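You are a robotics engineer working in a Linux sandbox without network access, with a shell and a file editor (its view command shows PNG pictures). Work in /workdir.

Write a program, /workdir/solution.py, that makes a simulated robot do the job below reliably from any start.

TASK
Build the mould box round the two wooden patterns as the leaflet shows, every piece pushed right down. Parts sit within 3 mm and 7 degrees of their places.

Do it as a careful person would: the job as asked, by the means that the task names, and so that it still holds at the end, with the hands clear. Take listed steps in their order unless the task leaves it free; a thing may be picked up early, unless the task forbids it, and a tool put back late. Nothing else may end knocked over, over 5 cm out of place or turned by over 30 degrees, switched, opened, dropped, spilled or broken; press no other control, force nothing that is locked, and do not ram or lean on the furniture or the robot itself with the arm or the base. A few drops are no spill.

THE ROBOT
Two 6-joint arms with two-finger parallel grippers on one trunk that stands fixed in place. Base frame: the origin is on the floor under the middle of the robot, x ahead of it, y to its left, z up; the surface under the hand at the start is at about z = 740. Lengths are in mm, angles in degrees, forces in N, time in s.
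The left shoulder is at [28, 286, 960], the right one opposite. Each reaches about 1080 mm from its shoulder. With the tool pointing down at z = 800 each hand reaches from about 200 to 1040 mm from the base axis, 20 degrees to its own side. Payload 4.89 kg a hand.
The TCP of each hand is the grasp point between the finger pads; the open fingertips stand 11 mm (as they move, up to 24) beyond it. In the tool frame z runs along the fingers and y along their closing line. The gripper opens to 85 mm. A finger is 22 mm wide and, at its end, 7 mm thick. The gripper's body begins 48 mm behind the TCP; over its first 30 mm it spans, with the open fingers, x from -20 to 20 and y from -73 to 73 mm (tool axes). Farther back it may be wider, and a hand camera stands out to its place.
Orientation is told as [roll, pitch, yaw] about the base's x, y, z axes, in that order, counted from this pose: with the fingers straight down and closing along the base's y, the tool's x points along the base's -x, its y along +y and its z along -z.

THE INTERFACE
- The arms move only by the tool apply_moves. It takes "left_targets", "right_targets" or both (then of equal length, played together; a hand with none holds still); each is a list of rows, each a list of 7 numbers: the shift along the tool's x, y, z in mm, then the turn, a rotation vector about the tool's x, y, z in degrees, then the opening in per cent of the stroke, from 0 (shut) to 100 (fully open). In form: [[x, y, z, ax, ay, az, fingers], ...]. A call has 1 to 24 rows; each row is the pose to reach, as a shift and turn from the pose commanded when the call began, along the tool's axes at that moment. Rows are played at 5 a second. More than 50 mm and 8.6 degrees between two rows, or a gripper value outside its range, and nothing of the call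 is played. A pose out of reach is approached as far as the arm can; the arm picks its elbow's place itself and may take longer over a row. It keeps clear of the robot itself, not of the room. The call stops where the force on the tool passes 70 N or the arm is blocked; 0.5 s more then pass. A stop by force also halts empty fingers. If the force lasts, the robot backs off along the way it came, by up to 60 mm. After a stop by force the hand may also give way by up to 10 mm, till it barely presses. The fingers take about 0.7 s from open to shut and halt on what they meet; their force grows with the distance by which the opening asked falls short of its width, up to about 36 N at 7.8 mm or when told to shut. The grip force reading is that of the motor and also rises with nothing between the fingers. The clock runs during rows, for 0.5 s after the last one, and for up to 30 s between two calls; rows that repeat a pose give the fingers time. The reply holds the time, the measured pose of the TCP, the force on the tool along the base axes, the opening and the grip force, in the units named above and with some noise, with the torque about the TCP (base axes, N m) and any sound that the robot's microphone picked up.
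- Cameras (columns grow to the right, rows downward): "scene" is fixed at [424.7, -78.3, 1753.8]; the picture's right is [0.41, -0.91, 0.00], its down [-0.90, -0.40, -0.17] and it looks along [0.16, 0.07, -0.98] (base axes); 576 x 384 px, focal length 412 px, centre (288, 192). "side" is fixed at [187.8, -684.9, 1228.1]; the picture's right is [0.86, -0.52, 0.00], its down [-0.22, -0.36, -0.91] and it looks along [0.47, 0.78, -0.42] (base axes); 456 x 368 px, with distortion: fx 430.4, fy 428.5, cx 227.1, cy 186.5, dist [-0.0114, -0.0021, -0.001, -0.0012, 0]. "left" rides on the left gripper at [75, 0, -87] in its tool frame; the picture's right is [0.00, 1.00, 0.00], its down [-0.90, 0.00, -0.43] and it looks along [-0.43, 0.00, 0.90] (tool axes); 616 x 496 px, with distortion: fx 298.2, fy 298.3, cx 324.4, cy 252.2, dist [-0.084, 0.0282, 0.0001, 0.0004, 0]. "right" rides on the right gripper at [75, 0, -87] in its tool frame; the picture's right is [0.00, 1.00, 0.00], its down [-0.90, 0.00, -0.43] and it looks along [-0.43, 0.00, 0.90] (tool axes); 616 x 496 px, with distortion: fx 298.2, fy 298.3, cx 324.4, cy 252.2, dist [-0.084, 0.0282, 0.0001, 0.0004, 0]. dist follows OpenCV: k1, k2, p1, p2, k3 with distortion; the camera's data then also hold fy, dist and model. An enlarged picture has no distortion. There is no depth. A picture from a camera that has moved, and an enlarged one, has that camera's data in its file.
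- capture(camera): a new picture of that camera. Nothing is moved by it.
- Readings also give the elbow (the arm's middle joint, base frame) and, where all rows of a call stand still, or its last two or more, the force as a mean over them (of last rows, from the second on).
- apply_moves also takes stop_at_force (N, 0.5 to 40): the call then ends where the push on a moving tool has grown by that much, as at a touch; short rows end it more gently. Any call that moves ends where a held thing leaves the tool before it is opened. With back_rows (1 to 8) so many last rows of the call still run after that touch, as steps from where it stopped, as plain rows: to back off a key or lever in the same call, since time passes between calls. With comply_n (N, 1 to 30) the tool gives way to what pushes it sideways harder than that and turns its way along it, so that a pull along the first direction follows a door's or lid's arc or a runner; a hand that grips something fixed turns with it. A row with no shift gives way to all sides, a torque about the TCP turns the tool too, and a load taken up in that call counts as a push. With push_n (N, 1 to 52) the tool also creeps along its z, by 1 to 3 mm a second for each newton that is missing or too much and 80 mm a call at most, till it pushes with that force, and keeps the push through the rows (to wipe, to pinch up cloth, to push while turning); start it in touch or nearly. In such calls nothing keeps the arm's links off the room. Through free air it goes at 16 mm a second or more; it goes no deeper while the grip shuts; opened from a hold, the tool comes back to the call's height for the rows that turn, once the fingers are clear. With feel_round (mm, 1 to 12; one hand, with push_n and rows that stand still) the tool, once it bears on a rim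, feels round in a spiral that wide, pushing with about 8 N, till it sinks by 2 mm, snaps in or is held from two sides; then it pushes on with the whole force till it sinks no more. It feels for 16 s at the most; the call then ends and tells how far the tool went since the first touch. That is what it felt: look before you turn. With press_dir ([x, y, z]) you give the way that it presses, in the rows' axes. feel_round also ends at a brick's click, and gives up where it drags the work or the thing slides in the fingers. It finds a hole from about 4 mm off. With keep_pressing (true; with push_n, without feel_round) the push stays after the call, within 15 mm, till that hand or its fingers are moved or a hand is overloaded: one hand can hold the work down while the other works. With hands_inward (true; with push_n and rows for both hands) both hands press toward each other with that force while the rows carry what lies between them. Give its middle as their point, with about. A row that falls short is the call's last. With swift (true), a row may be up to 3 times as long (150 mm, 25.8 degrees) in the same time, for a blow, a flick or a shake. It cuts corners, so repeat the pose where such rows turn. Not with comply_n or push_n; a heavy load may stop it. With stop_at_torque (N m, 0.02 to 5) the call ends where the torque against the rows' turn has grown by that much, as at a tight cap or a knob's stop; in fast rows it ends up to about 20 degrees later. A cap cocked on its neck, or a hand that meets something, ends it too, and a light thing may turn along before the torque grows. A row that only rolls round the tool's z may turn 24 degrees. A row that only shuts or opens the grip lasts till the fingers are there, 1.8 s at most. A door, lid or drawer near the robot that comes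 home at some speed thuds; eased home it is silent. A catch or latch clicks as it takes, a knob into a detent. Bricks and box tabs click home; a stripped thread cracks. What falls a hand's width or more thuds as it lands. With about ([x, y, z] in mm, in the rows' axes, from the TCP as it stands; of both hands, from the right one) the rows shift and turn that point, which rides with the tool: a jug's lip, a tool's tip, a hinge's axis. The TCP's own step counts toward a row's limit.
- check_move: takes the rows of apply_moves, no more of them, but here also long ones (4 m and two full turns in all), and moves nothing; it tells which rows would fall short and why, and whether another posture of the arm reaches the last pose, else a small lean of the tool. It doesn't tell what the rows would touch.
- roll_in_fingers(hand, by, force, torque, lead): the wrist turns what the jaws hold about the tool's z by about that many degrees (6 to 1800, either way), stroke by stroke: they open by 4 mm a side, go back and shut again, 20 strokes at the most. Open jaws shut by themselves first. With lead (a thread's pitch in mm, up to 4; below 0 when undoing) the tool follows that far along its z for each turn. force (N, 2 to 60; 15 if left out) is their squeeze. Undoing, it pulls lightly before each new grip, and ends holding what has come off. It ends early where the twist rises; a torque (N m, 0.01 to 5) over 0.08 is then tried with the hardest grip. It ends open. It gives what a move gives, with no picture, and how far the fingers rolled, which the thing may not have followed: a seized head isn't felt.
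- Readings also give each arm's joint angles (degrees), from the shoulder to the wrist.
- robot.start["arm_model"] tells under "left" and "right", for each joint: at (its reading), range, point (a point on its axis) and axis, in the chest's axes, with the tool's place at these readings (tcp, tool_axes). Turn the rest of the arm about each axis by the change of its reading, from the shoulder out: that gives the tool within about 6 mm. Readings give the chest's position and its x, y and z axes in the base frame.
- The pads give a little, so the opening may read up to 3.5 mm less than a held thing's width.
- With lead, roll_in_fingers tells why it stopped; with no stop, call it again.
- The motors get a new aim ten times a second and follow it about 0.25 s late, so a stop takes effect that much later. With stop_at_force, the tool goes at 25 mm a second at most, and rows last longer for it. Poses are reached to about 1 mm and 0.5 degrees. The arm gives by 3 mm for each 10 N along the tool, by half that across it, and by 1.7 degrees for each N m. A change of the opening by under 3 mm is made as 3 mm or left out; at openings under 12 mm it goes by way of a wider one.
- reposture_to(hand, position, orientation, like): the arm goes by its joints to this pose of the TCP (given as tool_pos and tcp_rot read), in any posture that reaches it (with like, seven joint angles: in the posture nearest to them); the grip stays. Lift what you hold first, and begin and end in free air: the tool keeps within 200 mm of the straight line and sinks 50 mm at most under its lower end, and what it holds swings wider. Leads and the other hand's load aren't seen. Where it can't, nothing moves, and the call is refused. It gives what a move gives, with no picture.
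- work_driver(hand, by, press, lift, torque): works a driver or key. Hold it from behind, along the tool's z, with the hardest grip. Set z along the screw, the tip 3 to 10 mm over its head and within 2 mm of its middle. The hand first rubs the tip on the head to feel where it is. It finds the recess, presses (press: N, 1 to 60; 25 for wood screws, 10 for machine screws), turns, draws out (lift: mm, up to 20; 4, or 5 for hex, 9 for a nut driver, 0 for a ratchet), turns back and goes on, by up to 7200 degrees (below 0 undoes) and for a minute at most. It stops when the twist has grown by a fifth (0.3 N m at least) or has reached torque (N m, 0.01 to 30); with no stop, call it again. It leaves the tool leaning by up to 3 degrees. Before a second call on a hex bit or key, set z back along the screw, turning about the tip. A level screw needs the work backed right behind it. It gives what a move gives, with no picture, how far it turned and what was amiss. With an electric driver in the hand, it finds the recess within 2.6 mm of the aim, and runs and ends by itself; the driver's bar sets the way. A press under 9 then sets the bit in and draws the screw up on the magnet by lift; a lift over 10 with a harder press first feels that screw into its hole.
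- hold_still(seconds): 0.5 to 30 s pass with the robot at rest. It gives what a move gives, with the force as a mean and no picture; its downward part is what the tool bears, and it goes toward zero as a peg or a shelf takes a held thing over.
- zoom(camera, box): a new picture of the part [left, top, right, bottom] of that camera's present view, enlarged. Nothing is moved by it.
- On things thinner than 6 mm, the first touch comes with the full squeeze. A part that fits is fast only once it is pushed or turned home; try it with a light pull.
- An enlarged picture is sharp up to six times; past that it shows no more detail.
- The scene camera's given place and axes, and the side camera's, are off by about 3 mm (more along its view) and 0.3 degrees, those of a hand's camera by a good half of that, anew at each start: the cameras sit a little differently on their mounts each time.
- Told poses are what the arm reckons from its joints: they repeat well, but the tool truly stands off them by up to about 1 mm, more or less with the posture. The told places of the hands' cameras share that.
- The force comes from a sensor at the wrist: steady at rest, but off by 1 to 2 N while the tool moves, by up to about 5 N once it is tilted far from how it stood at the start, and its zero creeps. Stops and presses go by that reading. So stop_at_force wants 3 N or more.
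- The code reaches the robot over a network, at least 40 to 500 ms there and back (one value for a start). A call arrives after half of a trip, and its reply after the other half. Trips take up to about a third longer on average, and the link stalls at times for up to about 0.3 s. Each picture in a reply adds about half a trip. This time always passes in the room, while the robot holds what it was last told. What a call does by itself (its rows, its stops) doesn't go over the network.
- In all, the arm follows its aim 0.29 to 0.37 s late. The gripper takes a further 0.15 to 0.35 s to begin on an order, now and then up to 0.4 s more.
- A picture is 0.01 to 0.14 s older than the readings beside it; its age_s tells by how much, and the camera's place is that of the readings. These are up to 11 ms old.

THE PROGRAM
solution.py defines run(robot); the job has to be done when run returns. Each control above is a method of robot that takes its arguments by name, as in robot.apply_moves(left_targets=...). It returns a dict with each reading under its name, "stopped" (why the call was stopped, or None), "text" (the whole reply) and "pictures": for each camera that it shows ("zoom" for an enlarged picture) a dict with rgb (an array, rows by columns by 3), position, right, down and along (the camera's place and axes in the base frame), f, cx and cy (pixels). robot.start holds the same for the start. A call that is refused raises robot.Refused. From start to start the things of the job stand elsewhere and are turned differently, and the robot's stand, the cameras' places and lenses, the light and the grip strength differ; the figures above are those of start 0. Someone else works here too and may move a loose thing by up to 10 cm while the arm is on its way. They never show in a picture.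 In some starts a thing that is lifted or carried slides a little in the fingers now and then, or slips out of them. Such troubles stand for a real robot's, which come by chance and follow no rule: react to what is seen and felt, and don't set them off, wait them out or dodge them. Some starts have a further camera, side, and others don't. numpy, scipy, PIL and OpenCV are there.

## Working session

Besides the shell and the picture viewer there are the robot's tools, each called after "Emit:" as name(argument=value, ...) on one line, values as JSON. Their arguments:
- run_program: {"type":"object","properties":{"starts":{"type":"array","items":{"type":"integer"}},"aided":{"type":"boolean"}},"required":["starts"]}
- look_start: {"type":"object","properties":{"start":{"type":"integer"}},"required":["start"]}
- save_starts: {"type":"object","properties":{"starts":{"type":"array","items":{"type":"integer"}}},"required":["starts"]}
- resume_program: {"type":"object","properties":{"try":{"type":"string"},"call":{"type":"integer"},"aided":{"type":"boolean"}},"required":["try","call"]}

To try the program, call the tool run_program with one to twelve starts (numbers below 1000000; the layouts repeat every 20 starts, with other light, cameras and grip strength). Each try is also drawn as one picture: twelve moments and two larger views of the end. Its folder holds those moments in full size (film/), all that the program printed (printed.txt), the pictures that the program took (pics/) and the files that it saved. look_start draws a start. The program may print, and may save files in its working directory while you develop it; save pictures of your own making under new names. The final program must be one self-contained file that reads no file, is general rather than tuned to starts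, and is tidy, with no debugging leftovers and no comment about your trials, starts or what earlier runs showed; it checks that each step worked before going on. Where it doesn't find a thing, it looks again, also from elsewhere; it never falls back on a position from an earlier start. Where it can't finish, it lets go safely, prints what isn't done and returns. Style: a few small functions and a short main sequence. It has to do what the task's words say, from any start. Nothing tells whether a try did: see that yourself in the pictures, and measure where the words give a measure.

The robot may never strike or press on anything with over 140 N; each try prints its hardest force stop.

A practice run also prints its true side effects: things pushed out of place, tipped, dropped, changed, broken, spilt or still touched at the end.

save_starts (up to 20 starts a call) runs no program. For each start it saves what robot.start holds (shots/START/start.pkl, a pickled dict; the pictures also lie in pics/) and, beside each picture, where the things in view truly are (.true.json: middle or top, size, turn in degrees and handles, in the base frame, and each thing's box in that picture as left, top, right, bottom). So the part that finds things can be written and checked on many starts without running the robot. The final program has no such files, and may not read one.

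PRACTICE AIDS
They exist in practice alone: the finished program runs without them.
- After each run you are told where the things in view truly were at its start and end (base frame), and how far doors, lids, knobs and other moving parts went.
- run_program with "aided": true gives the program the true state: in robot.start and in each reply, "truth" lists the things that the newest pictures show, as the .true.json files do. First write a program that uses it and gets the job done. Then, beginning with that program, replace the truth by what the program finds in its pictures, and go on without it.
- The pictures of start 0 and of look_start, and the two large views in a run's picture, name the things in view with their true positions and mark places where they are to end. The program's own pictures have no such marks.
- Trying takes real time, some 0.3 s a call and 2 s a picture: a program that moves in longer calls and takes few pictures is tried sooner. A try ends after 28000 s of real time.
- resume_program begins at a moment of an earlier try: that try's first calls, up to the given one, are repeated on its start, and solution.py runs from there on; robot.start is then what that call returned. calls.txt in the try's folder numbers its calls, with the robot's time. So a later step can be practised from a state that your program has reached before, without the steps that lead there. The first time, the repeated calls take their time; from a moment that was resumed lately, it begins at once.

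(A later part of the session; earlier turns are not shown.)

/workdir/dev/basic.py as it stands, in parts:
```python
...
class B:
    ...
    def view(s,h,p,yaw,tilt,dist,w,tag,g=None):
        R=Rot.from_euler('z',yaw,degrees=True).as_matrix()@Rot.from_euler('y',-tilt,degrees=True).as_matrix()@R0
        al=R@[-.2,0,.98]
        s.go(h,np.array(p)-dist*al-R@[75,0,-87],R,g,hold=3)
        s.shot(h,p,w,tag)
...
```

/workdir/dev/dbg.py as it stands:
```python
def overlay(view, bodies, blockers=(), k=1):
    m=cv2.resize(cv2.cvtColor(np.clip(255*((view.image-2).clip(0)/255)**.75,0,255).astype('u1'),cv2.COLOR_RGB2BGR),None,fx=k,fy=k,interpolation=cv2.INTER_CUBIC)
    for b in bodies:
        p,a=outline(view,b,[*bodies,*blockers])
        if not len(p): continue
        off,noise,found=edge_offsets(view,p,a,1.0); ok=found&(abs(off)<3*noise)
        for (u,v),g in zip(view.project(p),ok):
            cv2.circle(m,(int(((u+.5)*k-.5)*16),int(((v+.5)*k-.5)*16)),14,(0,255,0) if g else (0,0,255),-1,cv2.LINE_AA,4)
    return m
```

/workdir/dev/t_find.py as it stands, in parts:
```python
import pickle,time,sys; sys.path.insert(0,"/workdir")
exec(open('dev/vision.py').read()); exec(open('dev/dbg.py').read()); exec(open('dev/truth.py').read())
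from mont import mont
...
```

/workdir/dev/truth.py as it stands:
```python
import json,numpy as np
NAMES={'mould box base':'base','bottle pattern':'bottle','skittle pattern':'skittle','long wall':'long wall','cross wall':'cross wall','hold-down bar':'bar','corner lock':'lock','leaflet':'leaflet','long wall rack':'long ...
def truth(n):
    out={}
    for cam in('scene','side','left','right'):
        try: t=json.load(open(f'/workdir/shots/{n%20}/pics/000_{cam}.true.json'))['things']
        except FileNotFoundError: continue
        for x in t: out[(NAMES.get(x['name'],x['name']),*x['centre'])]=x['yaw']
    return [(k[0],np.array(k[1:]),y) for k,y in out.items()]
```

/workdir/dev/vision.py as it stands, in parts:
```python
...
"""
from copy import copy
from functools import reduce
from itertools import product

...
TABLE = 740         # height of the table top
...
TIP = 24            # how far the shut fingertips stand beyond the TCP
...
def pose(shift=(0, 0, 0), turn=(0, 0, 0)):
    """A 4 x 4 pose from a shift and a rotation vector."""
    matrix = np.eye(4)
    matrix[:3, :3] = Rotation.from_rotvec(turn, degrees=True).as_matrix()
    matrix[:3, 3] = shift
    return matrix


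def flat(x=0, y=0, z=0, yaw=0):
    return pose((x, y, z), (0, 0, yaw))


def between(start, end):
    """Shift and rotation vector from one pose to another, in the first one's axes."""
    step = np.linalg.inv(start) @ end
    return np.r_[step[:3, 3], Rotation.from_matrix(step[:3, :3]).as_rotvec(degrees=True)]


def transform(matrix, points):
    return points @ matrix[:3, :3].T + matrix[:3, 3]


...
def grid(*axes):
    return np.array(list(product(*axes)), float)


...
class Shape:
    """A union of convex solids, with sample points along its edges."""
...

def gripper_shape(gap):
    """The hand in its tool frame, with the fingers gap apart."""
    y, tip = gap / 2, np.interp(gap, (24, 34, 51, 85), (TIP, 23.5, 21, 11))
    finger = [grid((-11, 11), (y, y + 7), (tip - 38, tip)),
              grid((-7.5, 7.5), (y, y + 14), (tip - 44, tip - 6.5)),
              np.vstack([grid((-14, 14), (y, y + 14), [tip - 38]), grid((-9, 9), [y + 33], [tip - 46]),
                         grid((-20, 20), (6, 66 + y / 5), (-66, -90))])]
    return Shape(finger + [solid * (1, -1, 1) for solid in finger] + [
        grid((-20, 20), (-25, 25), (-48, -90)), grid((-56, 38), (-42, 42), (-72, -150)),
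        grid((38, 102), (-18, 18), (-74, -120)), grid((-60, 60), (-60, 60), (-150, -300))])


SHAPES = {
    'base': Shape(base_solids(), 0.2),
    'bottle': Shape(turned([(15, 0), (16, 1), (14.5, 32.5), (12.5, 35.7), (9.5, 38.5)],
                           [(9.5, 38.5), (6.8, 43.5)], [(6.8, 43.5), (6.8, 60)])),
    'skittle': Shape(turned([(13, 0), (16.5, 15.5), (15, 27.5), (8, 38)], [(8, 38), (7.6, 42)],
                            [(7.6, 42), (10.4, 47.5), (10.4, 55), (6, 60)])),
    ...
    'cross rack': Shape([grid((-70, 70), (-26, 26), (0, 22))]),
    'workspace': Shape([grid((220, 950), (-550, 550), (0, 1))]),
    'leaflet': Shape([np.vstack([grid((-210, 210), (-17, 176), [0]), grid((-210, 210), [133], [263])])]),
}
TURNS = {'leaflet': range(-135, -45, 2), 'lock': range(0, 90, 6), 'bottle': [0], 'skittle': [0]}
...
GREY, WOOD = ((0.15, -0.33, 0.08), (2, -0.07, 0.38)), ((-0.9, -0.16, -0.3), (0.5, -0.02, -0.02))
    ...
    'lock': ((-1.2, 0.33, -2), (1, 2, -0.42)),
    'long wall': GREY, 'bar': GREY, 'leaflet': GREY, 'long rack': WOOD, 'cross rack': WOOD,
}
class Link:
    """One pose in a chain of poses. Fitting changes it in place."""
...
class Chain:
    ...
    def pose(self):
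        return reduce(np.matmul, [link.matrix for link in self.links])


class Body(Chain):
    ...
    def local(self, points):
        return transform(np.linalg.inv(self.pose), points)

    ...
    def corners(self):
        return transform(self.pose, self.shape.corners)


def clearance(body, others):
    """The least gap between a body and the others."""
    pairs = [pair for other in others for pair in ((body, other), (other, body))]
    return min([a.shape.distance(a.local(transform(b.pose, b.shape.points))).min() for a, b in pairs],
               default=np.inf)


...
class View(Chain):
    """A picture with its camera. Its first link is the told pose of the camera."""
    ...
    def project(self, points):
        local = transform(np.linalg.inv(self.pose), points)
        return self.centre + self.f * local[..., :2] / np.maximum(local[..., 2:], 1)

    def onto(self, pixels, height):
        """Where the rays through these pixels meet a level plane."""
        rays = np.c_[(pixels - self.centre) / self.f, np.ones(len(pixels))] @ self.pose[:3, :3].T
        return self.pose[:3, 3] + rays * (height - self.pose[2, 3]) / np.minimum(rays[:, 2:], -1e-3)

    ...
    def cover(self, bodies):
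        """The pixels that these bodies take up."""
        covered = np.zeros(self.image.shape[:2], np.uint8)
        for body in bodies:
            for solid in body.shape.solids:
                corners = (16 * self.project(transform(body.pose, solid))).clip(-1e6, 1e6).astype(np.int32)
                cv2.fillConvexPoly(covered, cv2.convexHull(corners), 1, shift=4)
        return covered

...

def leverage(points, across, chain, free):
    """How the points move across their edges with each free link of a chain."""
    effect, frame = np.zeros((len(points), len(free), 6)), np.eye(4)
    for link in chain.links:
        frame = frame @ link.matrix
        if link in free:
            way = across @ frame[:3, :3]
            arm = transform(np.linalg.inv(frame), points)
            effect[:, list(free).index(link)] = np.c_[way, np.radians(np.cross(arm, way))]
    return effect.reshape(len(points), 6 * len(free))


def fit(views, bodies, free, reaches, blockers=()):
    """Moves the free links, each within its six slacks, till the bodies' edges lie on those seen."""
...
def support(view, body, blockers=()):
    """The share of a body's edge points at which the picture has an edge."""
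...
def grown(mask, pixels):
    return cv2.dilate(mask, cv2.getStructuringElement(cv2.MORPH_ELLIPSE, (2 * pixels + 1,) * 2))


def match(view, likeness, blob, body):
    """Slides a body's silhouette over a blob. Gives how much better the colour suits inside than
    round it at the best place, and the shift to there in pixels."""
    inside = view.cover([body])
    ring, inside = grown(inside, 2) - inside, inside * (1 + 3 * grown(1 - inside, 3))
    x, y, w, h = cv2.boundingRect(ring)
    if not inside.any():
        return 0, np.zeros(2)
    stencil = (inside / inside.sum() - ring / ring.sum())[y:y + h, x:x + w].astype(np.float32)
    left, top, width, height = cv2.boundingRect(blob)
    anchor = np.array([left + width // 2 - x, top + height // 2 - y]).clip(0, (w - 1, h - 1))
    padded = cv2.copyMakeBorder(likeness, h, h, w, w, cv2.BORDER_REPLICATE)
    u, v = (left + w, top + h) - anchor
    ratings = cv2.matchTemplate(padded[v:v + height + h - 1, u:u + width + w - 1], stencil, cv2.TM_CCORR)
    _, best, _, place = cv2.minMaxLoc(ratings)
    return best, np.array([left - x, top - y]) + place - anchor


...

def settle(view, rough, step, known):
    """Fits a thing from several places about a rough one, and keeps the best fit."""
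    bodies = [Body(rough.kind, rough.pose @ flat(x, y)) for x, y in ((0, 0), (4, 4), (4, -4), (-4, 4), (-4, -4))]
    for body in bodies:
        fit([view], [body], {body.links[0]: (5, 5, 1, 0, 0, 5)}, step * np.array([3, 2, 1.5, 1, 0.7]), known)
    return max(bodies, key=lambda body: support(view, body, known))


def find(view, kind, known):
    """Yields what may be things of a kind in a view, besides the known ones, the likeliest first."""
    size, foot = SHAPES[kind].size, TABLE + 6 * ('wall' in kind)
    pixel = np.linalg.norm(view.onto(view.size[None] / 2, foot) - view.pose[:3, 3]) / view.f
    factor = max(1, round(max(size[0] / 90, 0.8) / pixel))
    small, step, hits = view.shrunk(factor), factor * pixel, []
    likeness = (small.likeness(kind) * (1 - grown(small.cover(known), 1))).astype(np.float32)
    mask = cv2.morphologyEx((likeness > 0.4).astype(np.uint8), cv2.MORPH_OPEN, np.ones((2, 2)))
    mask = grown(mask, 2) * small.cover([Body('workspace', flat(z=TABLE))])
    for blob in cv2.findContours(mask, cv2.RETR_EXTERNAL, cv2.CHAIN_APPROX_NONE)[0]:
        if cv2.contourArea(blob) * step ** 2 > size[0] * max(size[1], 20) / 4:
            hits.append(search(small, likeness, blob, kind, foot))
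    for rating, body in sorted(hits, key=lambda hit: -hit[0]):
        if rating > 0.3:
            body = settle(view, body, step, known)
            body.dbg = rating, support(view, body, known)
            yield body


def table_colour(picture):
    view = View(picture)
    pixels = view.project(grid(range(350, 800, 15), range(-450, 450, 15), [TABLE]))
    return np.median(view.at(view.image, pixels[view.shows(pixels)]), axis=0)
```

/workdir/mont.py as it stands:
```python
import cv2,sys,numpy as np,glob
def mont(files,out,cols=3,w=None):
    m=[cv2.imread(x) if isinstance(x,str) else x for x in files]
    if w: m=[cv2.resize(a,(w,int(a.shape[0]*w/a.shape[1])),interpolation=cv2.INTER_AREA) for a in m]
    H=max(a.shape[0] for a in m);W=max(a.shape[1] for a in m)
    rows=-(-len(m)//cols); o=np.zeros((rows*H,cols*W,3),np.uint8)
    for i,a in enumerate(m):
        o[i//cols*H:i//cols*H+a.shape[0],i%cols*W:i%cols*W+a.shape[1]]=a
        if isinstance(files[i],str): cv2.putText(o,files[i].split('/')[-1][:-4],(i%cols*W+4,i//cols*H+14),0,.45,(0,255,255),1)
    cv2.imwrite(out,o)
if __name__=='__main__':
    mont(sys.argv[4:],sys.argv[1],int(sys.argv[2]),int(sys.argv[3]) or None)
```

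```bash
cd /workdir; python3 - <<'E'
s=open('dev/vision.py').read()
a=s.index("def match("); b=s.index("def settle(")
s=s[:a]+'''def match(view, likeness, box, body, pixel):
    """Slides a body's silhouette so that one pixel of it covers the box. Gives how much better the
    colour suits inside than round it at the best place, and where that pixel is then."""
    inside = view.cover([body])
    ring, inside = grown(inside, 2) - inside, inside * (1 + 3 * grown(1 - inside, 3))
    if not ring.any():
        return 0, pixel
    x, y, w, h = cv2.boundingRect(ring)
    stencil = (inside / inside.sum() - ring / ring.sum())[y:y + h, x:x + w].astype(np.float32)
    padded = cv2.copyMakeBorder(likeness, h, h, w, w, cv2.BORDER_REPLICATE)
    u, v = box[:2] + (w, h) - (pixel - (x, y)).clip(0, (w, h))
    ratings = cv2.matchTemplate(padded[v:v + box[3] + h - 1, u:u + box[2] + w - 1], stencil, cv2.TM_CCORR)
    _, best, _, place = cv2.minMaxLoc(ratings)
    return best, box[:2] + place


def search(view, likeness, box, kind, foot):
    """The place in a box of pixels and the turn at which a thing suits best: the rating and the body."""
    pixel, level = box[:2] + box[2:] // 2, foot + min(SHAPES[kind].size[2] / 2, 30)
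    for _ in range(3):
        place = view.onto(pixel[None], level)[0, :2]
        hits = [(*match(view, likeness, box, Body(kind, flat(*place, foot, yaw)), pixel), yaw)
                for yaw in TURNS.get(kind, range(0, 180, 3))]
        (rating, pixel, yaw), last = max(hits, key=lambda hit: hit[0]), pixel
        if abs(pixel - last).max() < 4:
            break
    return rating, Body(kind, flat(*view.onto(pixel[None], level)[0, :2], foot, yaw))


'''+s[b:]
s=s.replace("hits.append(search(small, likeness, blob, kind, foot))","hits.append(search(small, likeness, np.array(cv2.boundingRect(blob)), kind, foot))")
open('dev/vision.py','w').write(s)
E
python3 dev/t_find.py s 5 13 19 39 21 31 34 8 7| awk '{printf "%s | ", $0; if (NR%2==0) print ""}'
```

```text
5 1.8s  le 4/-0 (0.44,0.81) ba 4/-0 (0.79,0.98) | 13 0.9s  le 9/0 (0.41,0.97) ba 9/-0 (0.80,0.98) | 
19 1.6s  le -1/0 (0.40,0.44) ba 3/-0 (0.79,0.97) | 39 1.2s  MISSING leaflet; ba 3/-0 (0.70,0.96) | 
21 0.9s  le 5/-0 (0.48,0.83) ba 5/-0 (0.64,0.91) | 31 0.5s  le -1/0 (0.47,0.94) ba 6/-1 (0.78,0.98) | 
34 1.4s  le -1/0 (0.48,0.83) ba 5/-0 (0.82,0.97) | 8 1.3s  le 2/-0 (0.47,1.00) ba 4/-1 (0.76,0.89) | 
7 1.4s  le 5/1 (0.48,0.91) ba 2/0 (0.86,0.98) | 
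```

View /tmp/m.png

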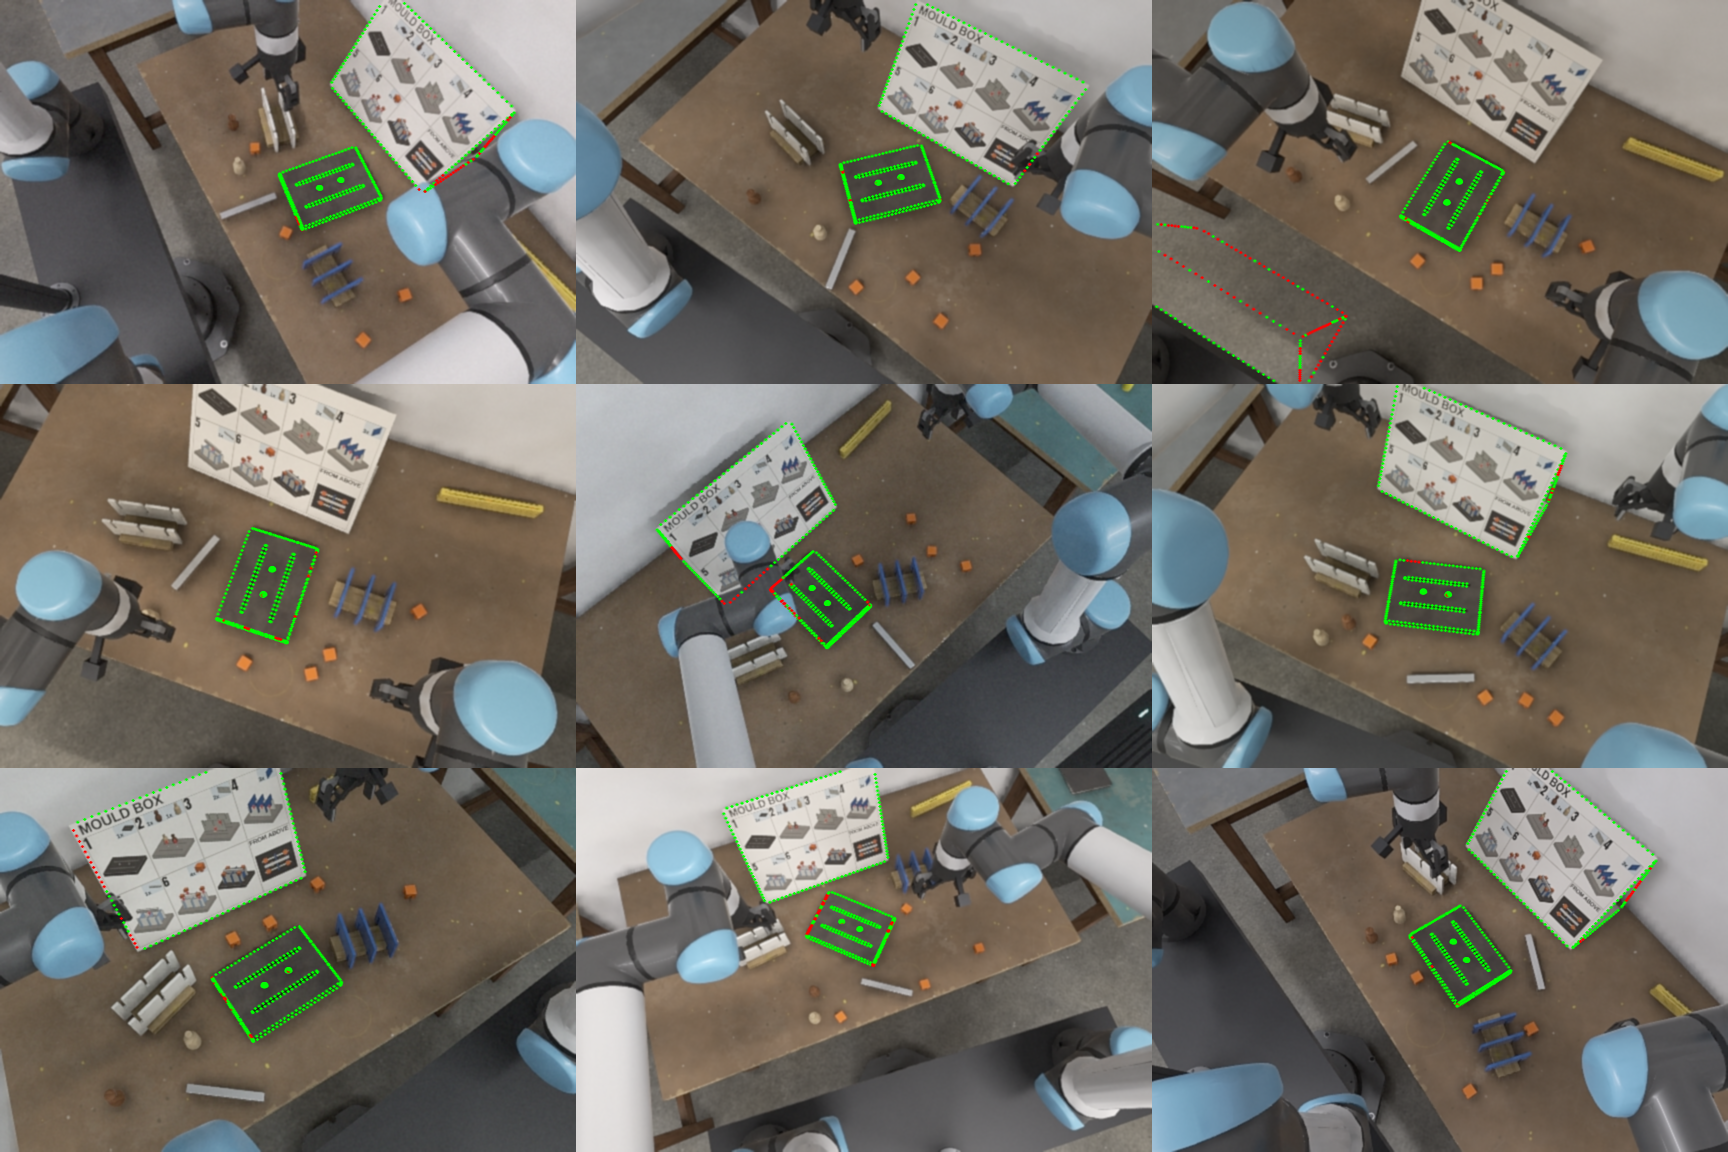

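```bash
cd /workdir; python3 - <<'E'
s=open('dev/vision.py').read()
s=s.replace("'long wall': GREY, 'bar': GREY, 'leaflet': GREY,","'leaflet': ((0.45, -0.33, -0.08), (2, 0.06, 0.38)),\n    'long wall': GREY, 'bar': GREY,")
s=s.replace("from functools import reduce\nfrom itertools import product","from functools import lru_cache, reduce\nfrom itertools import chain, islice, product")
s=s.replace("from copy import copy","from collections import namedtuple\nfrom copy import copy")
s=s.replace("def gripper_shape(gap):","@lru_cache\ndef gripper_shape(gap):")
s=s.replace("def leverage(points, across, chain, free):","def leverage(points, across, thing, free):").replace("    for link in chain.links:","    for link in thing.links:").replace("with each free link of a chain","with each free link of a body or view")
s=s.replace("            body = settle(view, body, step, known)\n            body.dbg = rating, support(view, body, known)\n            yield body\n","            yield settle(view, body, step, known)\n")
s=s.replace('''def between(start, end):''','''def shifted(matrix, x=0, y=0, z=0):
    return flat(x, y, z) @ matrix


def between(start, end):''')
open('dev/vision.py','w').write(s)
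E
cat > dev/main.py <<'E'


# ---------------------------------------------------------------- the robot

DOWN = pose(turn=(0, 180, 0))       # the tool with its fingers straight down


class Trouble(Exception):
    """A step did not work."""


def tool_pose(values):
    """The tool's pose from its position, roll, pitch and yaw."""
    return pose(values[:3], Rotation.from_euler('xyz', values[3:], degrees=True).as_rotvec(degrees=True)) @ DOWN


class Camera:
    def __init__(self, robot, name):
        picture = robot.start['pictures'][name]
        self.robot, self.name, self.whole = robot, name, View(picture, table=table_colour(picture))

    def look(self, point=None, width=None):
        """A view so wide about a point, or else of all that the camera sees."""
        middle = half = self.whole.size / 2
        if width:
            depth = transform(np.linalg.inv(self.whole.pose), point)[2]
            half = half * np.clip(width / depth * self.whole.f / self.whole.size[0], 1 / 6, 1)
            middle = self.whole.project(point).clip(half, self.whole.size - half)
        reply = self.robot.zoom(camera=self.name, box=np.r_[middle - half, middle + half].tolist())
        return View(reply['pictures']['zoom'], np.eye(4), table=self.whole.table)


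class Arm:
    def __init__(self, robot, side):
        self.robot, self.side, self.sign = robot, side, 1 if side == 'left' else -1
        self.tool, self.camera = Link(None), Camera(robot, side)
        self.note(robot.start)
        self.camera.whole.links = [self.tool, Link(np.linalg.inv(self.tool.matrix) @ self.camera.whole.pose)]
        self.aim, self.opening, self.held = self.tool.matrix, 100, None

    def note(self, reply):
        position, angles, force, self.gap = (
            reply[f'{self.side}_{name}'] for name in ('tool_pos', 'tcp_rot', 'wrist_force', 'finger_gap'))
        self.tool.matrix, self.force = tool_pose(np.r_[position, angles]), np.array(force)

    def hand(self, tool=None, gap=None):
        return Body('hand', self.tool if tool is None else tool, shape=gripper_shape(round(gap or self.gap)))

    def twist(self, tool):
        """The tool's yaw from the middle of the wrist's range."""
        return (np.degrees(np.arctan2(-tool[1, 0], -tool[0, 0])) + 25 * self.sign + 180) % 360 - 180

    def route(self, *goals, stride=45):
        """The poses from the present aim through the goals, a row apart."""
        stops = [np.r_[tool[:3, 3], Rotation.from_matrix((tool @ DOWN)[:3, :3]).as_euler('xyz', degrees=True)[:2],
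                       self.twist(tool) - 25 * self.sign] for tool in (self.aim, *goals)]
        poses = []
        for a, b in zip(stops, stops[1:]):
            count = int(max(np.linalg.norm(b[:3] - a[:3]) / stride, np.linalg.norm(b[3:] - a[3:]) / 7)) + 1
            poses += [tool_pose(values) for values in np.linspace(a, b, count + 1)[1:]]
        return poses

    def rows(self, poses):
        return {f'{self.side}_targets': [[*between(self.aim, tool).tolist(), self.opening] for tool in poses]}

    def reaches(self, *goals):
        poses = self.route(*goals, stride=200)
        return 'every row is in reach' in self.robot.check_move(**self.rows(poses[::-len(poses) // 24][::-1]))['text']

    def play(self, poses, **ways):
        """Goes through the poses. Tells whether it came to their end."""
        for first in range(0, len(poses), 24):
            reply = self.robot.apply_moves(**self.rows(poses[first:first + 24]), **ways)
            self.note(reply)
            self.aim = poses[first:first + 24][-1]
            if reply['stopped'] or np.linalg.norm(between(self.aim, self.tool.matrix)) > 2:
                self.aim = self.tool.matrix
            if reply['stopped']:
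                return False
        return True

    def move(self, *goals, **ways):
        """Goes through free air to the last goal."""
        for poses in (goals, goals[-1:]):
            if not self.play(self.route(*poses) + [goals[-1]], **ways):
                raise Trouble(f'the {self.side} hand was stopped on its way')
            if np.linalg.norm(between(goals[-1], self.tool.matrix)) < 2:
                return
        raise Trouble(f'the {self.side} hand fell short')

    def set_gap(self, gap):
        self.opening = min(100, gap / 0.85)
        self.play([self.aim] * 2)


# ---------------------------------------------------------------- the job

# How far the fingertips reach down over a part, its width between them, the turn after which it
# is the same again, and how far it goes down into its seat.
Part = namedtuple('Part', 'grip width turn lead')
PARTS = {'bottle': Part(15, 13.5, 30, 10), 'skittle': Part(15, 20.8, 30, 10),
         'long wall': Part(25, 6, 180, 8), 'cross wall': Part(16.5, 6, 180, 70),
         'bar': Part(10, 16, 180, 10), 'lock': Part(8, 24, 90, 12)}

# The leaflet's steps: each part with its seat in the base's frame.
STEPS = [('bottle', flat(-30, 0, 26, 90)), ('skittle', flat(30, 0, 26, 90)),
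         *[('long wall', flat(0, y, 18)) for y in (33, -33)],
         *[('cross wall', flat(x, 0, 26, 90)) for x in (0, -60, 60)],
         ('bar', flat(0, 0, 86)),
         *[('lock', flat(x, y, 84, 90)) for x, y in grid((-60, 60), (33, -33))]]

CARRY, HIGH = TABLE + 210, TABLE + 380      # heights of the TCP that clear the box, and the leaflet


def grasp(kind):
    """The tool's pose in the frame of a part that it holds."""
    return flat(z=SHAPES[kind].size[2] - PARTS[kind].grip + TIP) @ DOWN


def raised(tool, height):
    return shifted(tool, z=max(0, height - tool[2, 3]))


class Bench:
    """The robot, and what it knows of the things on the table."""

    def __init__(self, robot):
        self.arms = [Arm(robot, 'left'), Arm(robot, 'right')]
        self.scene = Camera(robot, 'scene')
        self.leaflet, self.base, self.placed = None, None, []

    @property
    def fixtures(self):
        return [body for body in (self.leaflet, self.base, *self.placed) if body]

    @property
    def known(self):
        return self.fixtures + [arm.hand() for arm in self.arms]


def travel(bench, arm, goal):
    """Takes a hand to a pose, over the things on the table and, if need be, over the leaflet."""
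    low = arm.route(raised(arm.aim, CARRY), raised(goal, CARRY))
    bodies = [arm.hand(tool) for tool in low] + [Body(arm.held.kind, tool, arm.held.links[1]) for tool in low if arm.held]
    height = CARRY if bench.leaflet and clearance(bench.leaflet, bodies) > 20 else HIGH
    arm.move(raised(arm.aim, height), raised(goal, height), goal)


def park(bench):
    for arm in bench.arms:
        goal = flat(450, 600 * arm.sign, TABLE + 310) @ DOWN
        arm.opening = 100
        if np.linalg.norm(between(arm.aim, goal)) > 5:
            travel(bench, arm, goal)


def look_down(bench, place, height):
    """Brings a hand's camera over a place. Gives that arm, or None if neither reaches there."""
    arms = sorted(bench.arms, key=lambda arm: -arm.sign * place[1])
    for arm, yaw in product(arms, (0, 45, -45, 90, -90)):
        goal = flat(*place[:2], height, yaw) @ flat(x=-20) @ DOWN
        if (not bench.leaflet or clearance(arm.hand(goal), [bench.leaflet]) > 10) and arm.reaches(goal):
            travel(bench, arm, goal)
            return arm
    return None


def overviews(bench):
    """Yields views of the table: the scene camera's, then the hands' from several places."""
    park(bench)
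    yield bench.scene.look()
    for place in grid((450, 700), (300, -300, 0)):
        park(bench)
        arm = look_down(bench, place, HIGH)
        if arm:
            yield arm.camera.look()


def find_fixture(bench, kind):
    for view in overviews(bench):
        for body in find(view, kind, bench.known):
            if support(view, body, bench.known) > 0.7:
                return body
    raise Trouble(f'the {kind} was not found')


def find_clear(view, kind, known, least):
    return next((body for body in islice(find(view, kind, known), 3) if support(view, body, known) > least), None)


def locate(bench, kind):
    """Finds a loose part and makes sure of it from close by. Gives the arm over it, the part and the view."""
    for overview in overviews(bench):
        for rough in list(islice(find(overview, kind, bench.known), 3)):
            park(bench)
            arm = look_down(bench, rough.pose[:3, 3], CARRY)
            if arm:
                view = arm.camera.look(rough.pose[:3, 3], 330)
                part = find_clear(view, kind, bench.known, 0.65)
                if part:
                    return arm, part, view
    raise Trouble(f'no {kind} was found')


def neighbours(bench, view, part):
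    """What else a view shows near a part."""
    found = [part]
    for kind in ('long wall', 'long wall', 'cross wall', 'lock', 'lock', 'long rack', 'cross rack'):
        body = find_clear(view, kind, bench.known + found, 0.6)
        found += [body] if body else []
    return found[1:]


def pick(bench, kind):
    """Takes a loose part of this kind and lifts it. Gives the arm that holds it."""
    arm, part, view = locate(bench, kind)
    gap, others = PARTS[kind].width + 16, bench.fixtures + neighbours(bench, view, part)
    grips = [part.pose @ flat(yaw=yaw) @ grasp(kind) for yaw in range(0, 360, PARTS[kind].turn)]
    grips.sort(key=lambda tool: abs(arm.twist(tool)) / 50 - min(clearance(arm.hand(tool, gap), others), 8))
    grip = next((tool for tool in grips if abs(arm.twist(tool)) < 140 and arm.reaches(raised(tool, CARRY), tool)), None)
    if grip is None:
        raise Trouble(f'the {kind} is out of reach')
    arm.opening = gap / 0.85
    travel(bench, arm, shifted(grip, z=PARTS[kind].grip + 30))
    part = Body(kind, grip @ np.linalg.inv(grasp(kind)))
    view = arm.camera.look(part.corners.mean(0), SHAPES[kind].size[0] + 120)
    fit([view], [part], {part.links[0]: (3, 3, 1, 0, 0, 3)}, (3, 2, 1.5, 1, 0.7), bench.known + others)
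    if support(view, part, bench.known + others) < 0.6:
        raise Trouble(f'the {kind} is no longer there')
    grip = part.pose @ grasp(kind)
    arm.move(shifted(grip, z=PARTS[kind].grip + 5))
    arm.move(grip, stop_at_force=6)
    arm.set_gap(0)
    arm.held = Body(kind, arm.tool, np.linalg.inv(grasp(kind)))
    check_hold(arm)
    arm.move(shifted(arm.aim, z=20), stop_at_force=25)
    arm.move(raised(arm.aim, CARRY))
    check_hold(arm)
    return arm


def check_hold(arm):
    if abs(arm.gap - PARTS[arm.held.kind].width) > 3:
        raise Trouble(f'the {arm.held.kind} is not in the fingers')


def post_watcher(bench, watcher, point):
    """Sets a hand's camera to watch a point from its own side, askew to the box's walls."""
    turn = np.degrees(np.arctan2(*bench.base.pose[1::-1, 0]))
    yaws = sorted(-watcher.sign * np.arange(25, 100, 5), key=lambda yaw: abs((yaw - turn) % 90 - 45) + abs(abs(yaw) - 75) / 4)
    for yaw in yaws:
        goal = flat(*point, yaw) @ pose(turn=(0, -20, 0)) @ flat(-170, 0, 300) @ DOWN
        if clearance(watcher.hand(goal), [bench.leaflet]) > 20 and watcher.reaches(goal):
            return travel(bench, watcher, goal)
    raise Trouble('there is no place to watch from')


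def track_base(bench, view):
    """Sets the base where a view shows it, also if it was moved."""
    link, last = bench.base.links[0], bench.base.pose
    for body in chain([settle(view, bench.base, 2, bench.known[:1] + bench.known[2:])], find(view, 'base', [bench.leaflet])):
        link.matrix = body.pose @ flat(yaw=180 * (body.pose[:3, 0] @ last[:3, 0] < 0))
        if support(view, bench.base, bench.known) > 0.65:
            return
    link.matrix = last
    raise Trouble('the base is not to be seen')


def measure(bench, arm, watcher, seat, reaches):
    """Measures the box and the held part together, in the pictures of both hands."""
    point = (transform(bench.base.pose, seat[:3, 3]) + arm.held.corners.mean(0)) / 2
    own, side = arm.camera.look(point, 260), watcher.camera.look(point, 280)
    free = {own.links[1]: (1, 1, 1, 0.15, 0.15, 0.15), side.links[1]: (1.5, 1.5, 1.5, 0.2, 0.2, 0.2),
            bench.base.links[0]: (3, 3, 1, 0.1, 0.1, 1), arm.held.links[1]: (3, 0.5, 3, 0.5, 3, 0.5),
            **{body.links[1]: (0.3, 0.3, 0.2, 0.3, 0.1, 0.2) for body in bench.placed}}
    fit([own, side], [bench.base, *bench.placed, arm.held], free, reaches, [arm.hand(), watcher.hand()])
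    return own, side


def place(bench, arm, seat):
    """Brings the held part over its seat, and pushes it home."""
    kind, watcher = arm.held.kind, next(other for other in bench.arms if other is not arm)
    seat = min((seat, seat @ flat(yaw=180)), key=lambda way: abs(arm.twist(bench.base.pose @ way @ DOWN)))

    def home(above=0):
        return shifted(bench.base.pose @ seat @ np.linalg.inv(arm.held.links[1].matrix), z=above)

    travel(bench, arm, raised(home(PARTS[kind].lead + 30), CARRY))
    post_watcher(bench, watcher, transform(bench.base.pose, seat[:3, 3]) + (0, 0, 20))
    track_base(bench, watcher.camera.look(bench.base.pose[:3, 3], 480))
    for above, reaches in ((15, (5, 4, 3, 2, 1.5, 1, 0.7)), (3, (2, 1.5, 1, 0.7, 0.5))):
        arm.move(raised(home(above + PARTS[kind].lead), arm.aim[2, 3]))
        arm.move(home(above + PARTS[kind].lead), stop_at_force=6)
        check_hold(arm)
        measure(bench, arm, watcher, seat, reaches)
    insert(arm, home())
    release(arm)
    bench.placed.append(Body(kind, bench.base.links[0], seat))


def insert(arm, home):
    lead = PARTS[arm.held.kind].lead
    for attempt in range(12):
        arm.move(shifted(home, z=lead + 3))
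        arm.play(arm.route(shifted(home, z=-3), stride=4), stop_at_force=10)
        if arm.tool.matrix[2, 3] - home[2, 3] < 1.5:
            return
    raise Trouble(f'the {arm.held.kind} does not go in')


def release(arm):
    arm.set_gap(PARTS[arm.held.kind].width + 6.5)
    arm.held = None
    arm.move(shifted(arm.aim, z=40))


def run(robot):
    bench = Bench(robot)
    bench.leaflet = find_fixture(bench, 'leaflet')
    base = find_fixture(bench, 'base')
    bench.base = Body('base', base.pose @ flat(yaw=180 * (base.pose[1, 0] > 0)))
    for kind, seat in STEPS:
        place(bench, pick(bench, kind), seat)
    park(bench)
E
cat > dev/hooks.py <<'E'


# ================= development hooks (not part of the final program)
import time as _time, pickle as _pickle, traceback as _tb
_LOG = open('log.txt', 'w'); _N = [0]; _T0 = _time.time(); _CALLS = [0]
np.set_printoptions(precision=2, suppress=True, linewidth=200)
def log(*a):
    print(f'[{_CALLS[0]} {_time.time()-_T0:.0f}s]', *a, file=_LOG, flush=True)
def xyzr(m):
    return np.r_[m[:3, 3], Rotation.from_matrix(m[:3, :3]).as_euler('xyz', degrees=True)]
def shot(tag, views, bodies, blockers=()):
    _N[0] += 1
    cv2.imwrite(f'dbg_{_N[0]:03d}_{tag.replace(" ","")}.jpg', np.hstack([overlay(v, bodies, blockers) for v in views]))
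    return _N[0]
class _Spy:
    def __init__(s, r): s.r = r; s.start = r.start; s.Refused = r.Refused; s.last = None
    def __getattr__(s, name):
        f = getattr(s.r, name)
        def call(**k):
            _CALLS[0] += 1; r = f(**k); s.last = r
            if name == 'apply_moves':
                h = 'left' if 'left_targets' in k else 'right'
                ex = {a: b for a, b in k.items() if 'targets' not in a}
                odd = {a: b for a, b in r.items() if a not in s.start and a not in ('pictures',)}
                log('   ', h[0], len(k[h + '_targets']), ex or '', r[h + '_tool_pos'], r[h + '_tcp_rot'], 'F', r[h + '_wrist_force'], 'T', r[h + '_ft_torque'], 'gap', r[h + '_finger_gap'], (r['stopped'] or '')[:110], odd or '')
            elif name == 'check_move' and 'every row' not in r['text']: log('    check', r['text'][:200])
            return r
        return call
def _wrap(name, after=None, before=None):
    f = globals()[name]
    def g(*a, **k):
        if before: before(*a, **k)
        try: r = f(*a, **k)
        except Trouble as t:
            if getattr(t, 'seen', 0) == 0: log('TROUBLE in', name, t); t.seen = 1
            raise
        if after: after(r, *a, **k)
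        return r
    globals()[name] = g
_find = find
def find(view, kind, known):
    for b in _find(view, kind, known):
        s = support(view, b, known); n = shot('find_' + kind, [view], [b], known) if kind == _KIND[0] or kind in ('base', 'leaflet') else ''
        log('  found', kind, xyzr(b.pose)[[0, 1, 2, 5]], f'support {s:.2f}', n); yield b
_KIND = ['']
def _b_pick(bench, kind, *a): _KIND[0] = kind; log('=== PICK', kind)
_wrap('pick', before=_b_pick)
_wrap('place', before=lambda bench, arm, seat, *a: log('=== PLACE', arm.held.kind, arm.side, seat[:3, 3]))
def _a_measure(r, bench, arm, watcher, seat, *a):
    bl = [arm.hand(), watcher.hand()]; B = [bench.base, *bench.placed, arm.held]
    log('  measure', shot('measure_' + arm.held.kind, r, B, bl), 'base', xyzr(bench.base.pose), 'hold', between(np.linalg.inv(grasp(arm.held.kind)), arm.held.links[1].matrix),
        'part-seat', between(bench.base.pose @ seat, arm.held.pose), 'cams', *[xyzr(v.links[1].matrix) for v in r],
        'support', np.array([support(v, b, B + bl) for v in r for b in (bench.base, arm.held)]))
_wrap('measure', after=_a_measure)
_wrap('track_base', after=lambda r, bench, view: log('  track', shot('track', [view], bench.fixtures, bench.known), xyzr(bench.base.pose), support(view, bench.base, bench.known)))
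_wrap('insert', before=lambda arm, home, *a: log('  insert home', xyzr(home @ DOWN)))
_run = run
def run(robot):
    try: _run(_Spy(robot))
    except Exception: log(_tb.format_exc()); print(_tb.format_exc()[-600:])
    log('end')
E
cat > build.sh <<'E'
#!/bin/bash
# build.sh [extra files]: development build with hooks; build.sh final: the clean program
cd /workdir
if [ "$1" = final ]; then cat dev/vision.py dev/main.py > solution.py; else cat dev/vision.py dev/main.py dev/dbg.py dev/hooks.py "$@" > solution.py; fi
python3 -c "import solution" && wc -l solution.py; rm -f log.txt
E
chmod +x build.sh; ./build.sh
```

```text
815 solution.py
```

Emit:
run_program(starts=[0])

```text
start 0: the program ran to its end; ended at 54 s after 32 calls; force stops 0; side effects: none; picture: runs/011_start0/film.png
truly, at the start (base frame, mm): mould box base middle [640.0, 27.0, 758.0], turned -84.0 degrees; bottle pattern middle [468.0, 259.0, 770.0], turned -3.0 degrees; skittle pattern middle [570.0, 216.0, 770.0], turned -24.0 degrees; long wall middle [661.0, 267.0, 785.0], turned -60.0 degrees; long wall middle [703.0, 290.0, 785.0], turned -60.0 degrees; cross wall middle [660.0, -202.0, 781.0], turned 35.0 degrees; cross wall middle [687.0, -240.0, 781.0], turned 35.0 degrees; cross wall middle [713.0, -278.0, 781.0], turned 35.0 degrees; hold-down bar middle [449.0, 121.0, 751.0], turned 25.0 degrees; corner lock middle [516.0, -76.0, 751.0], turned 41.0 degrees; corner lock middle [557.0, -171.0, 751.0], turned 24.0 degrees; corner lock middle [488.0, 3.0, 751.0], turned -56.0 degrees; corner lock middle [478.0, -223.0, 751.0], turned -82.0 degrees; cross wall rack middle [687.0, -240.0, 751.0], turned -55.0 degrees; long wall rack middle [682.0, 278.0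, 751.0], turned -60.0 degrees; leaflet middle [929.0, -18.0, 873.0], turned -91.0 degrees
truly, at the end (base frame, mm): mould box base middle [640.0, 27.0, 758.0], turned -84.0 degrees; bottle pattern middle [468.0, 259.0, 770.0], turned -3.0 degrees; skittle pattern middle [570.0, 216.0, 770.0], turned -24.0 degrees; long wall middle [661.0, 267.0, 785.0], turned -60.0 degrees; long wall middle [703.0, 290.0, 785.0], turned -60.0 degrees; cross wall middle [660.0, -202.0, 781.0], turned 35.0 degrees; cross wall middle [687.0, -240.0, 781.0], turned 35.0 degrees; cross wall middle [713.0, -278.0, 781.0], turned 35.0 degrees; hold-down bar middle [449.0, 121.0, 751.0], turned 25.0 degrees; corner lock middle [516.0, -76.0, 751.0], turned 41.0 degrees; corner lock middle [557.0, -171.0, 751.0], turned 24.0 degrees; corner lock middle [488.0, 3.0, 751.0], turned -56.0 degrees; corner lock middle [478.0, -223.0, 751.0], turned -82.0 degrees; leaflet middle [929.0, -18.0, 873.0], turned -91.0 degrees; cross wall rack middle [687.0, -240.0, 751.0], turned -55.0 degrees
Traceback (most recent call last):
  File "solution.py", line 813, in run
    try: _run(_Spy(robot))
         ~~~~^^^^^^^^^^^^^
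  File "solution.py", line 744, in run
    place(bench, pick(bench, kind), seat)
                 ~~~~^^^^^^^^^^^^^
  File "solution.py", line 787, in g
    try: r = f(*a, **k)
             ~^^^^^^^^^
  File "solution.py", line 637, in pick
    arm, part, view = locate(bench, kind)
                      ~~~~~~^^^^^^^^^^^^^
  File "solution.py", line 623, in locate
    raise Trouble(f'no {kind} was found')
<run_path>.Trouble: no bottle was found
```

```bash
cd /workdir; cut -c1-260 runs/011_start0/log.txt | head -24; ls runs/011_start0
```

```text
[1 2s]     l 15  [449.0, 599.7, 1049.7] [0.0, 0.0, 0.0] F [0.1, 0.1, 0.7] T [-0.05, 0.03, -0.01] gap 85.2  {"left joints allow a turn about the tool's z of": [130.0, -210.0]}
[2 3s]     r 15  [449.6, -599.4, 1049.8] [0.0, 0.0, 0.0] F [-0.1, 0.6, -0.2] T [-0.1, 0.0, -0.01] gap 85.2  {"right joints allow a turn about the tool's z of": [210.0, -130.0]}
[3 4s]   found leaflet [844.14 -15.33 744.11 -91.29] support 1.00 1
[4 5s]   found base [634.93  28.19 740.25  96.02] support 0.99 2
[4 5s] === PICK bottle
[5 6s]   found bottle [463.52 262.09 739.76   0.62] support 0.92 3
[7 7s]     l 11  [443.0, 261.6, 949.6] [0.0, 0.0, 0.0] F [-0.4, 0.1, -0.2] T [-0.06, -0.06, -0.01] gap 85.2  {'left_mean force': [0.09, -0.98, -0.1], 'right_mean force': [0.27, 0.42, -0.21], "left joints allow a turn about the tool's z of": [170.0, -170.0]}
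[9 9s]     l 11  [449.5, 599.9, 1049.6] [0.0, 0.0, 0.0] F [-0.4, 0.1, -0.1] T [-0.05, -0.06, -0.01] gap 85.2  {'left_mean force': [-0.65, 0.72, 0.24], 'right_mean force': [0.27, 0.47, -0.54], "left joints allow a turn about the tool's z of": [130.0, -210.0]}
[11 11s]     l 10  [429.3, 299.6, 1119.7] [0.0, 0.0, 0.0] F [0.5, 0.0, 0.0] T [-0.04, 0.09, -0.02] gap 85.2  {'left_mean force': [-0.17, -0.83, 0.19], 'right_mean force': [0.08, 0.37, -0.64], "left joints allow a turn about the tool's z of": [170.0, -170.0]}
[13 13s]     l 10  [449.3, 599.6, 1049.3] [0.0, 0.0, 0.0] F [0.1, -0.1, -0.3] T [-0.03, 0.01, -0.03] gap 85.2  {'left_mean force': [0.14, 0.71, -0.3], 'right_mean force': [0.03, 0.39, -0.45], "left joints allow a turn about the tool's z of": [130.0, -210.0]}
[15 14s]     r 10  [430.1, -299.5, 1120.2] [0.0, 0.0, 0.0] F [0.6, 0.1, 0.1] T [-0.05, 0.06, 0.0] gap 85.2  {'left_mean force': [-0.18, -0.13, -0.09], 'right_mean force': [0.01, 1.07, 0.03], "right joints allow a turn about the tool's z of": [170.0, -170.0]}
[17 16s]     r 10  [449.3, -599.7, 1049.9] [0.0, 0.0, 0.0] F [-0.1, 0.5, -0.4] T [-0.07, -0.02, 0.01] gap 85.2  {'left_mean force': [-0.13, -0.06, -0.15], 'right_mean force': [0.09, -0.47, -0.46], "right joints allow a turn about the tool's z of": [210.0, -130
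[19 18s]     l 17  [429.7, -0.7, 1119.7] [0.0, 0.0, 0.0] F [-0.3, 0.1, 0.2] T [-0.06, -0.04, -0.01] gap 85.2  {'left_mean force': [-0.16, -0.85, 0.61], 'right_mean force': [0.09, 0.18, -0.58], "left joints allow a turn about the tool's z of": [210.0, -140.0]}
[21 20s]     l 17  [449.2, 599.8, 1049.8] [0.0, 0.0, 0.0] F [-0.5, -0.6, 0.1] T [0.06, -0.1, -0.02] gap 85.2  {'left_mean force': [-0.27, 0.4, -0.17], 'right_mean force': [-0.25, -0.06, -0.11], "left joints allow a turn about the tool's z of": [130.0, -210.0]}
[23 22s]     l 12  [679.5, 299.2, 1120.0] [0.0, 0.0, 0.0] F [0.0, 0.0, -0.1] T [-0.02, 0.0, -0.02] gap 85.2  {'left_mean force': [0.09, -0.58, 0.24], 'right_mean force': [0.15, 0.26, -0.18], "left joints allow a turn about the tool's z of": [170.0, -170.0]}
[25 24s]     l 12  [449.4, 600.0, 1049.7] [0.0, 0.0, 0.0] F [-0.3, -0.6, 0.3] T [0.05, -0.07, 0.0] gap 85.2  {'left_mean force': [-0.6, 0.14, -0.23], 'right_mean force': [0.04, 0.25, -0.58], "left joints allow a turn about the tool's z of": [130.0, -210.0]}
[27 25s]     r 12  [680.4, -299.6, 1119.7] [0.0, 0.0, 0.0] F [0.1, -0.1, -0.7] T [0.0, -0.01, -0.01] gap 85.2  {'left_mean force': [-0.08, -0.37, 0.02], 'right_mean force': [0.38, 0.62, -0.08], "right joints allow a turn about the tool's z of": [170.0, -170.0]
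[29 27s]     r 12  [449.2, -599.8, 1049.9] [0.0, 0.0, 0.0] F [0.0, 0.6, -0.6] T [-0.08, 0.01, 0.01] gap 85.2  {'left_mean force': [-0.29, -0.23, 0.01], 'right_mean force': [-0.3, -0.2, -0.53], "right joints allow a turn about the tool's z of": [210.0, -130.0]}
[31 29s]     l 18  [680.1, -0.6, 1119.9] [0.0, 0.0, 0.0] F [-0.7, -0.6, 0.2] T [0.04, -0.13, -0.02] gap 85.2  {'left_mean force': [-0.44, -0.62, 0.44], 'right_mean force': [-0.17, 0.44, -0.09], "left joints allow a turn about the tool's z of": [190.0, -150.0]}
[32 30s] TROUBLE in pick no bottle was found
[32 30s] Traceback (most recent call last):
  File "solution.py", line 813, in run
    try: _run(_Spy(robot))
         ~~~~^^^^^^^^^^^^^
calls.txt
dbg_001_find_leaflet.jpg
dbg_002_find_base.jpg
dbg_003_find_bottle.jpg
film
film.png
log.txt
pics
printed.txt
solution.py
```

```bash
cd /workdir; python3 - <<'E'
s=open('dev/vision.py').read()
s=s.replace('''            for solid in body.shape.solids:
                corners = (16 * self.project(transform(body.pose, solid))).clip(-1e6, 1e6).astype(np.int32)
                cv2.fillConvexPoly(covered, cv2.convexHull(corners), 1, shift=4)
''','''            eye = np.r_[body.local(self.pose[:3, 3]), 1]
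            for solid, planes in zip(body.shape.solids, body.shape.planes):
                if (planes @ eye).max() > 0:
                    corners = (16 * self.project(transform(body.pose, solid))).astype(np.int32)
                    cv2.fillConvexPoly(covered, cv2.convexHull(corners), 1, shift=4)
''')
s=s.replace("    'workspace': Shape([grid((220, 950), (-550, 550), (0, 1))]),\n","")
s=s.replace('''    mask = grown(mask, 2) * small.cover([Body('workspace', flat(z=TABLE))])
''','''    places = small.onto(np.argwhere(mask)[:, ::-1], TABLE)
    mask[mask > 0] = (abs(places[:, :2] - (600, 0)) < (370, 550)).all(1)
    mask = grown(mask, 2)
''')
open('dev/vision.py','w').write(s)
s=open('dev/hooks.py').read()
s=s.replace("a not in ('pictures',)}","a not in ('pictures',) and 'mean force' not in a and 'allow a turn' not in a}")
open('dev/hooks.py','w').write(s)
E
./build.sh
```

```text
818 solution.py
```

Emit:
run_program(starts=[0])

```text
start 0: the program ran to its end; ended at 136 s after 85 calls; force stops 0; side effects: mb long1 is still touched; picture: runs/012_start0/film.png
truly, at the start (base frame, mm): mould box base middle [640.0, 27.0, 758.0], turned -84.0 degrees; bottle pattern middle [468.0, 259.0, 770.0], turned -3.0 degrees; skittle pattern middle [570.0, 216.0, 770.0], turned -24.0 degrees; long wall middle [661.0, 267.0, 785.0], turned -60.0 degrees; long wall middle [703.0, 290.0, 785.0], turned -60.0 degrees; cross wall middle [660.0, -202.0, 781.0], turned 35.0 degrees; cross wall middle [687.0, -240.0, 781.0], turned 35.0 degrees; cross wall middle [713.0, -278.0, 781.0], turned 35.0 degrees; hold-down bar middle [449.0, 121.0, 751.0], turned 25.0 degrees; corner lock middle [516.0, -76.0, 751.0], turned 41.0 degrees; corner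 lock middle [557.0, -171.0, 751.0], turned 24.0 degrees; corner lock middle [488.0, 3.0, 751.0], turned -56.0 degrees; corner lock middle [478.0, -223.0, 751.0], turned -82.0 degrees; cross wall rack middle [687.0, -240.0, 751.0], turned -55.0 degrees; long wall rack middle [682.0, 278.0, 751.0], turned -60.0 degrees; leaflet middle [929.0, -18.0, 873.0], turned -91.0 degrees
truly, at the end (base frame, mm): mould box base middle [640.0, 27.0, 758.0], turned -84.0 degrees; bottle pattern middle [638.0, 56.0, 796.0], turned 30.0 degrees; skittle pattern middle [644.0, -3.0, 796.0], turned 18.0 degrees; long wall middle [662.0, 267.0, 785.0], turned -60.0 degrees; long wall middle [675.0, 27.0, 804.0], turned -84.0 degrees; cross wall middle [660.0, -202.0, 781.0], turned 35.0 degrees; cross wall middle [687.0, -240.0, 781.0], turned 35.0 degrees; cross wall middle [713.0, -278.0, 781.0], turned 35.0 degrees; hold-down bar middle [449.0, 121.0, 751.0], turned 25.0 degrees; corner lock middle [516.0, -76.0, 751.0], turned 41.0 degrees; corner lock middle [557.0, -171.0, 751.0], turned 24.0 degrees; corner lock middle [488.0, 3.0, 751.0], turned -56.0 degrees; corner lock middle [478.0, -223.0, 751.0], turned -82.0 degrees; leaflet middle [929.0, -18.0, 873.0], turned -91.0 degrees; long wall rack middle [683.0, 279.0, 751.0], turned -60.0 degrees; cross wall rack middle [687.0, -240.0, 751.0], turned -55.0 degrees
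6, in run
    try: _run(_Spy(robot))
         ~~~~^^^^^^^^^^^^^
  File "solution.py", line 747, in run
    place(bench, pick(bench, kind), seat)
    ~~~~~^^^^^^^^^^^^^^^^^^^^^^^^^^^^^^^^
  File "solution.py", line 790, in g
    try: r = f(*a, **k)
             ~^^^^^^^^^
  File "solution.py", line 717, in place
    arm.move(home(above + PARTS[kind].lead), stop_at_force=6)
    ~~~~~~~~^^^^^^^^^^^^^^^^^^^^^^^^^^^^^^^^^^^^^^^^^^^^^^^^^
  File "solution.py", line 510, in move
    raise Trouble(f'the {self.side} hand was stopped on its way')
<run_path>.Trouble: the left hand was stopped on its way
```

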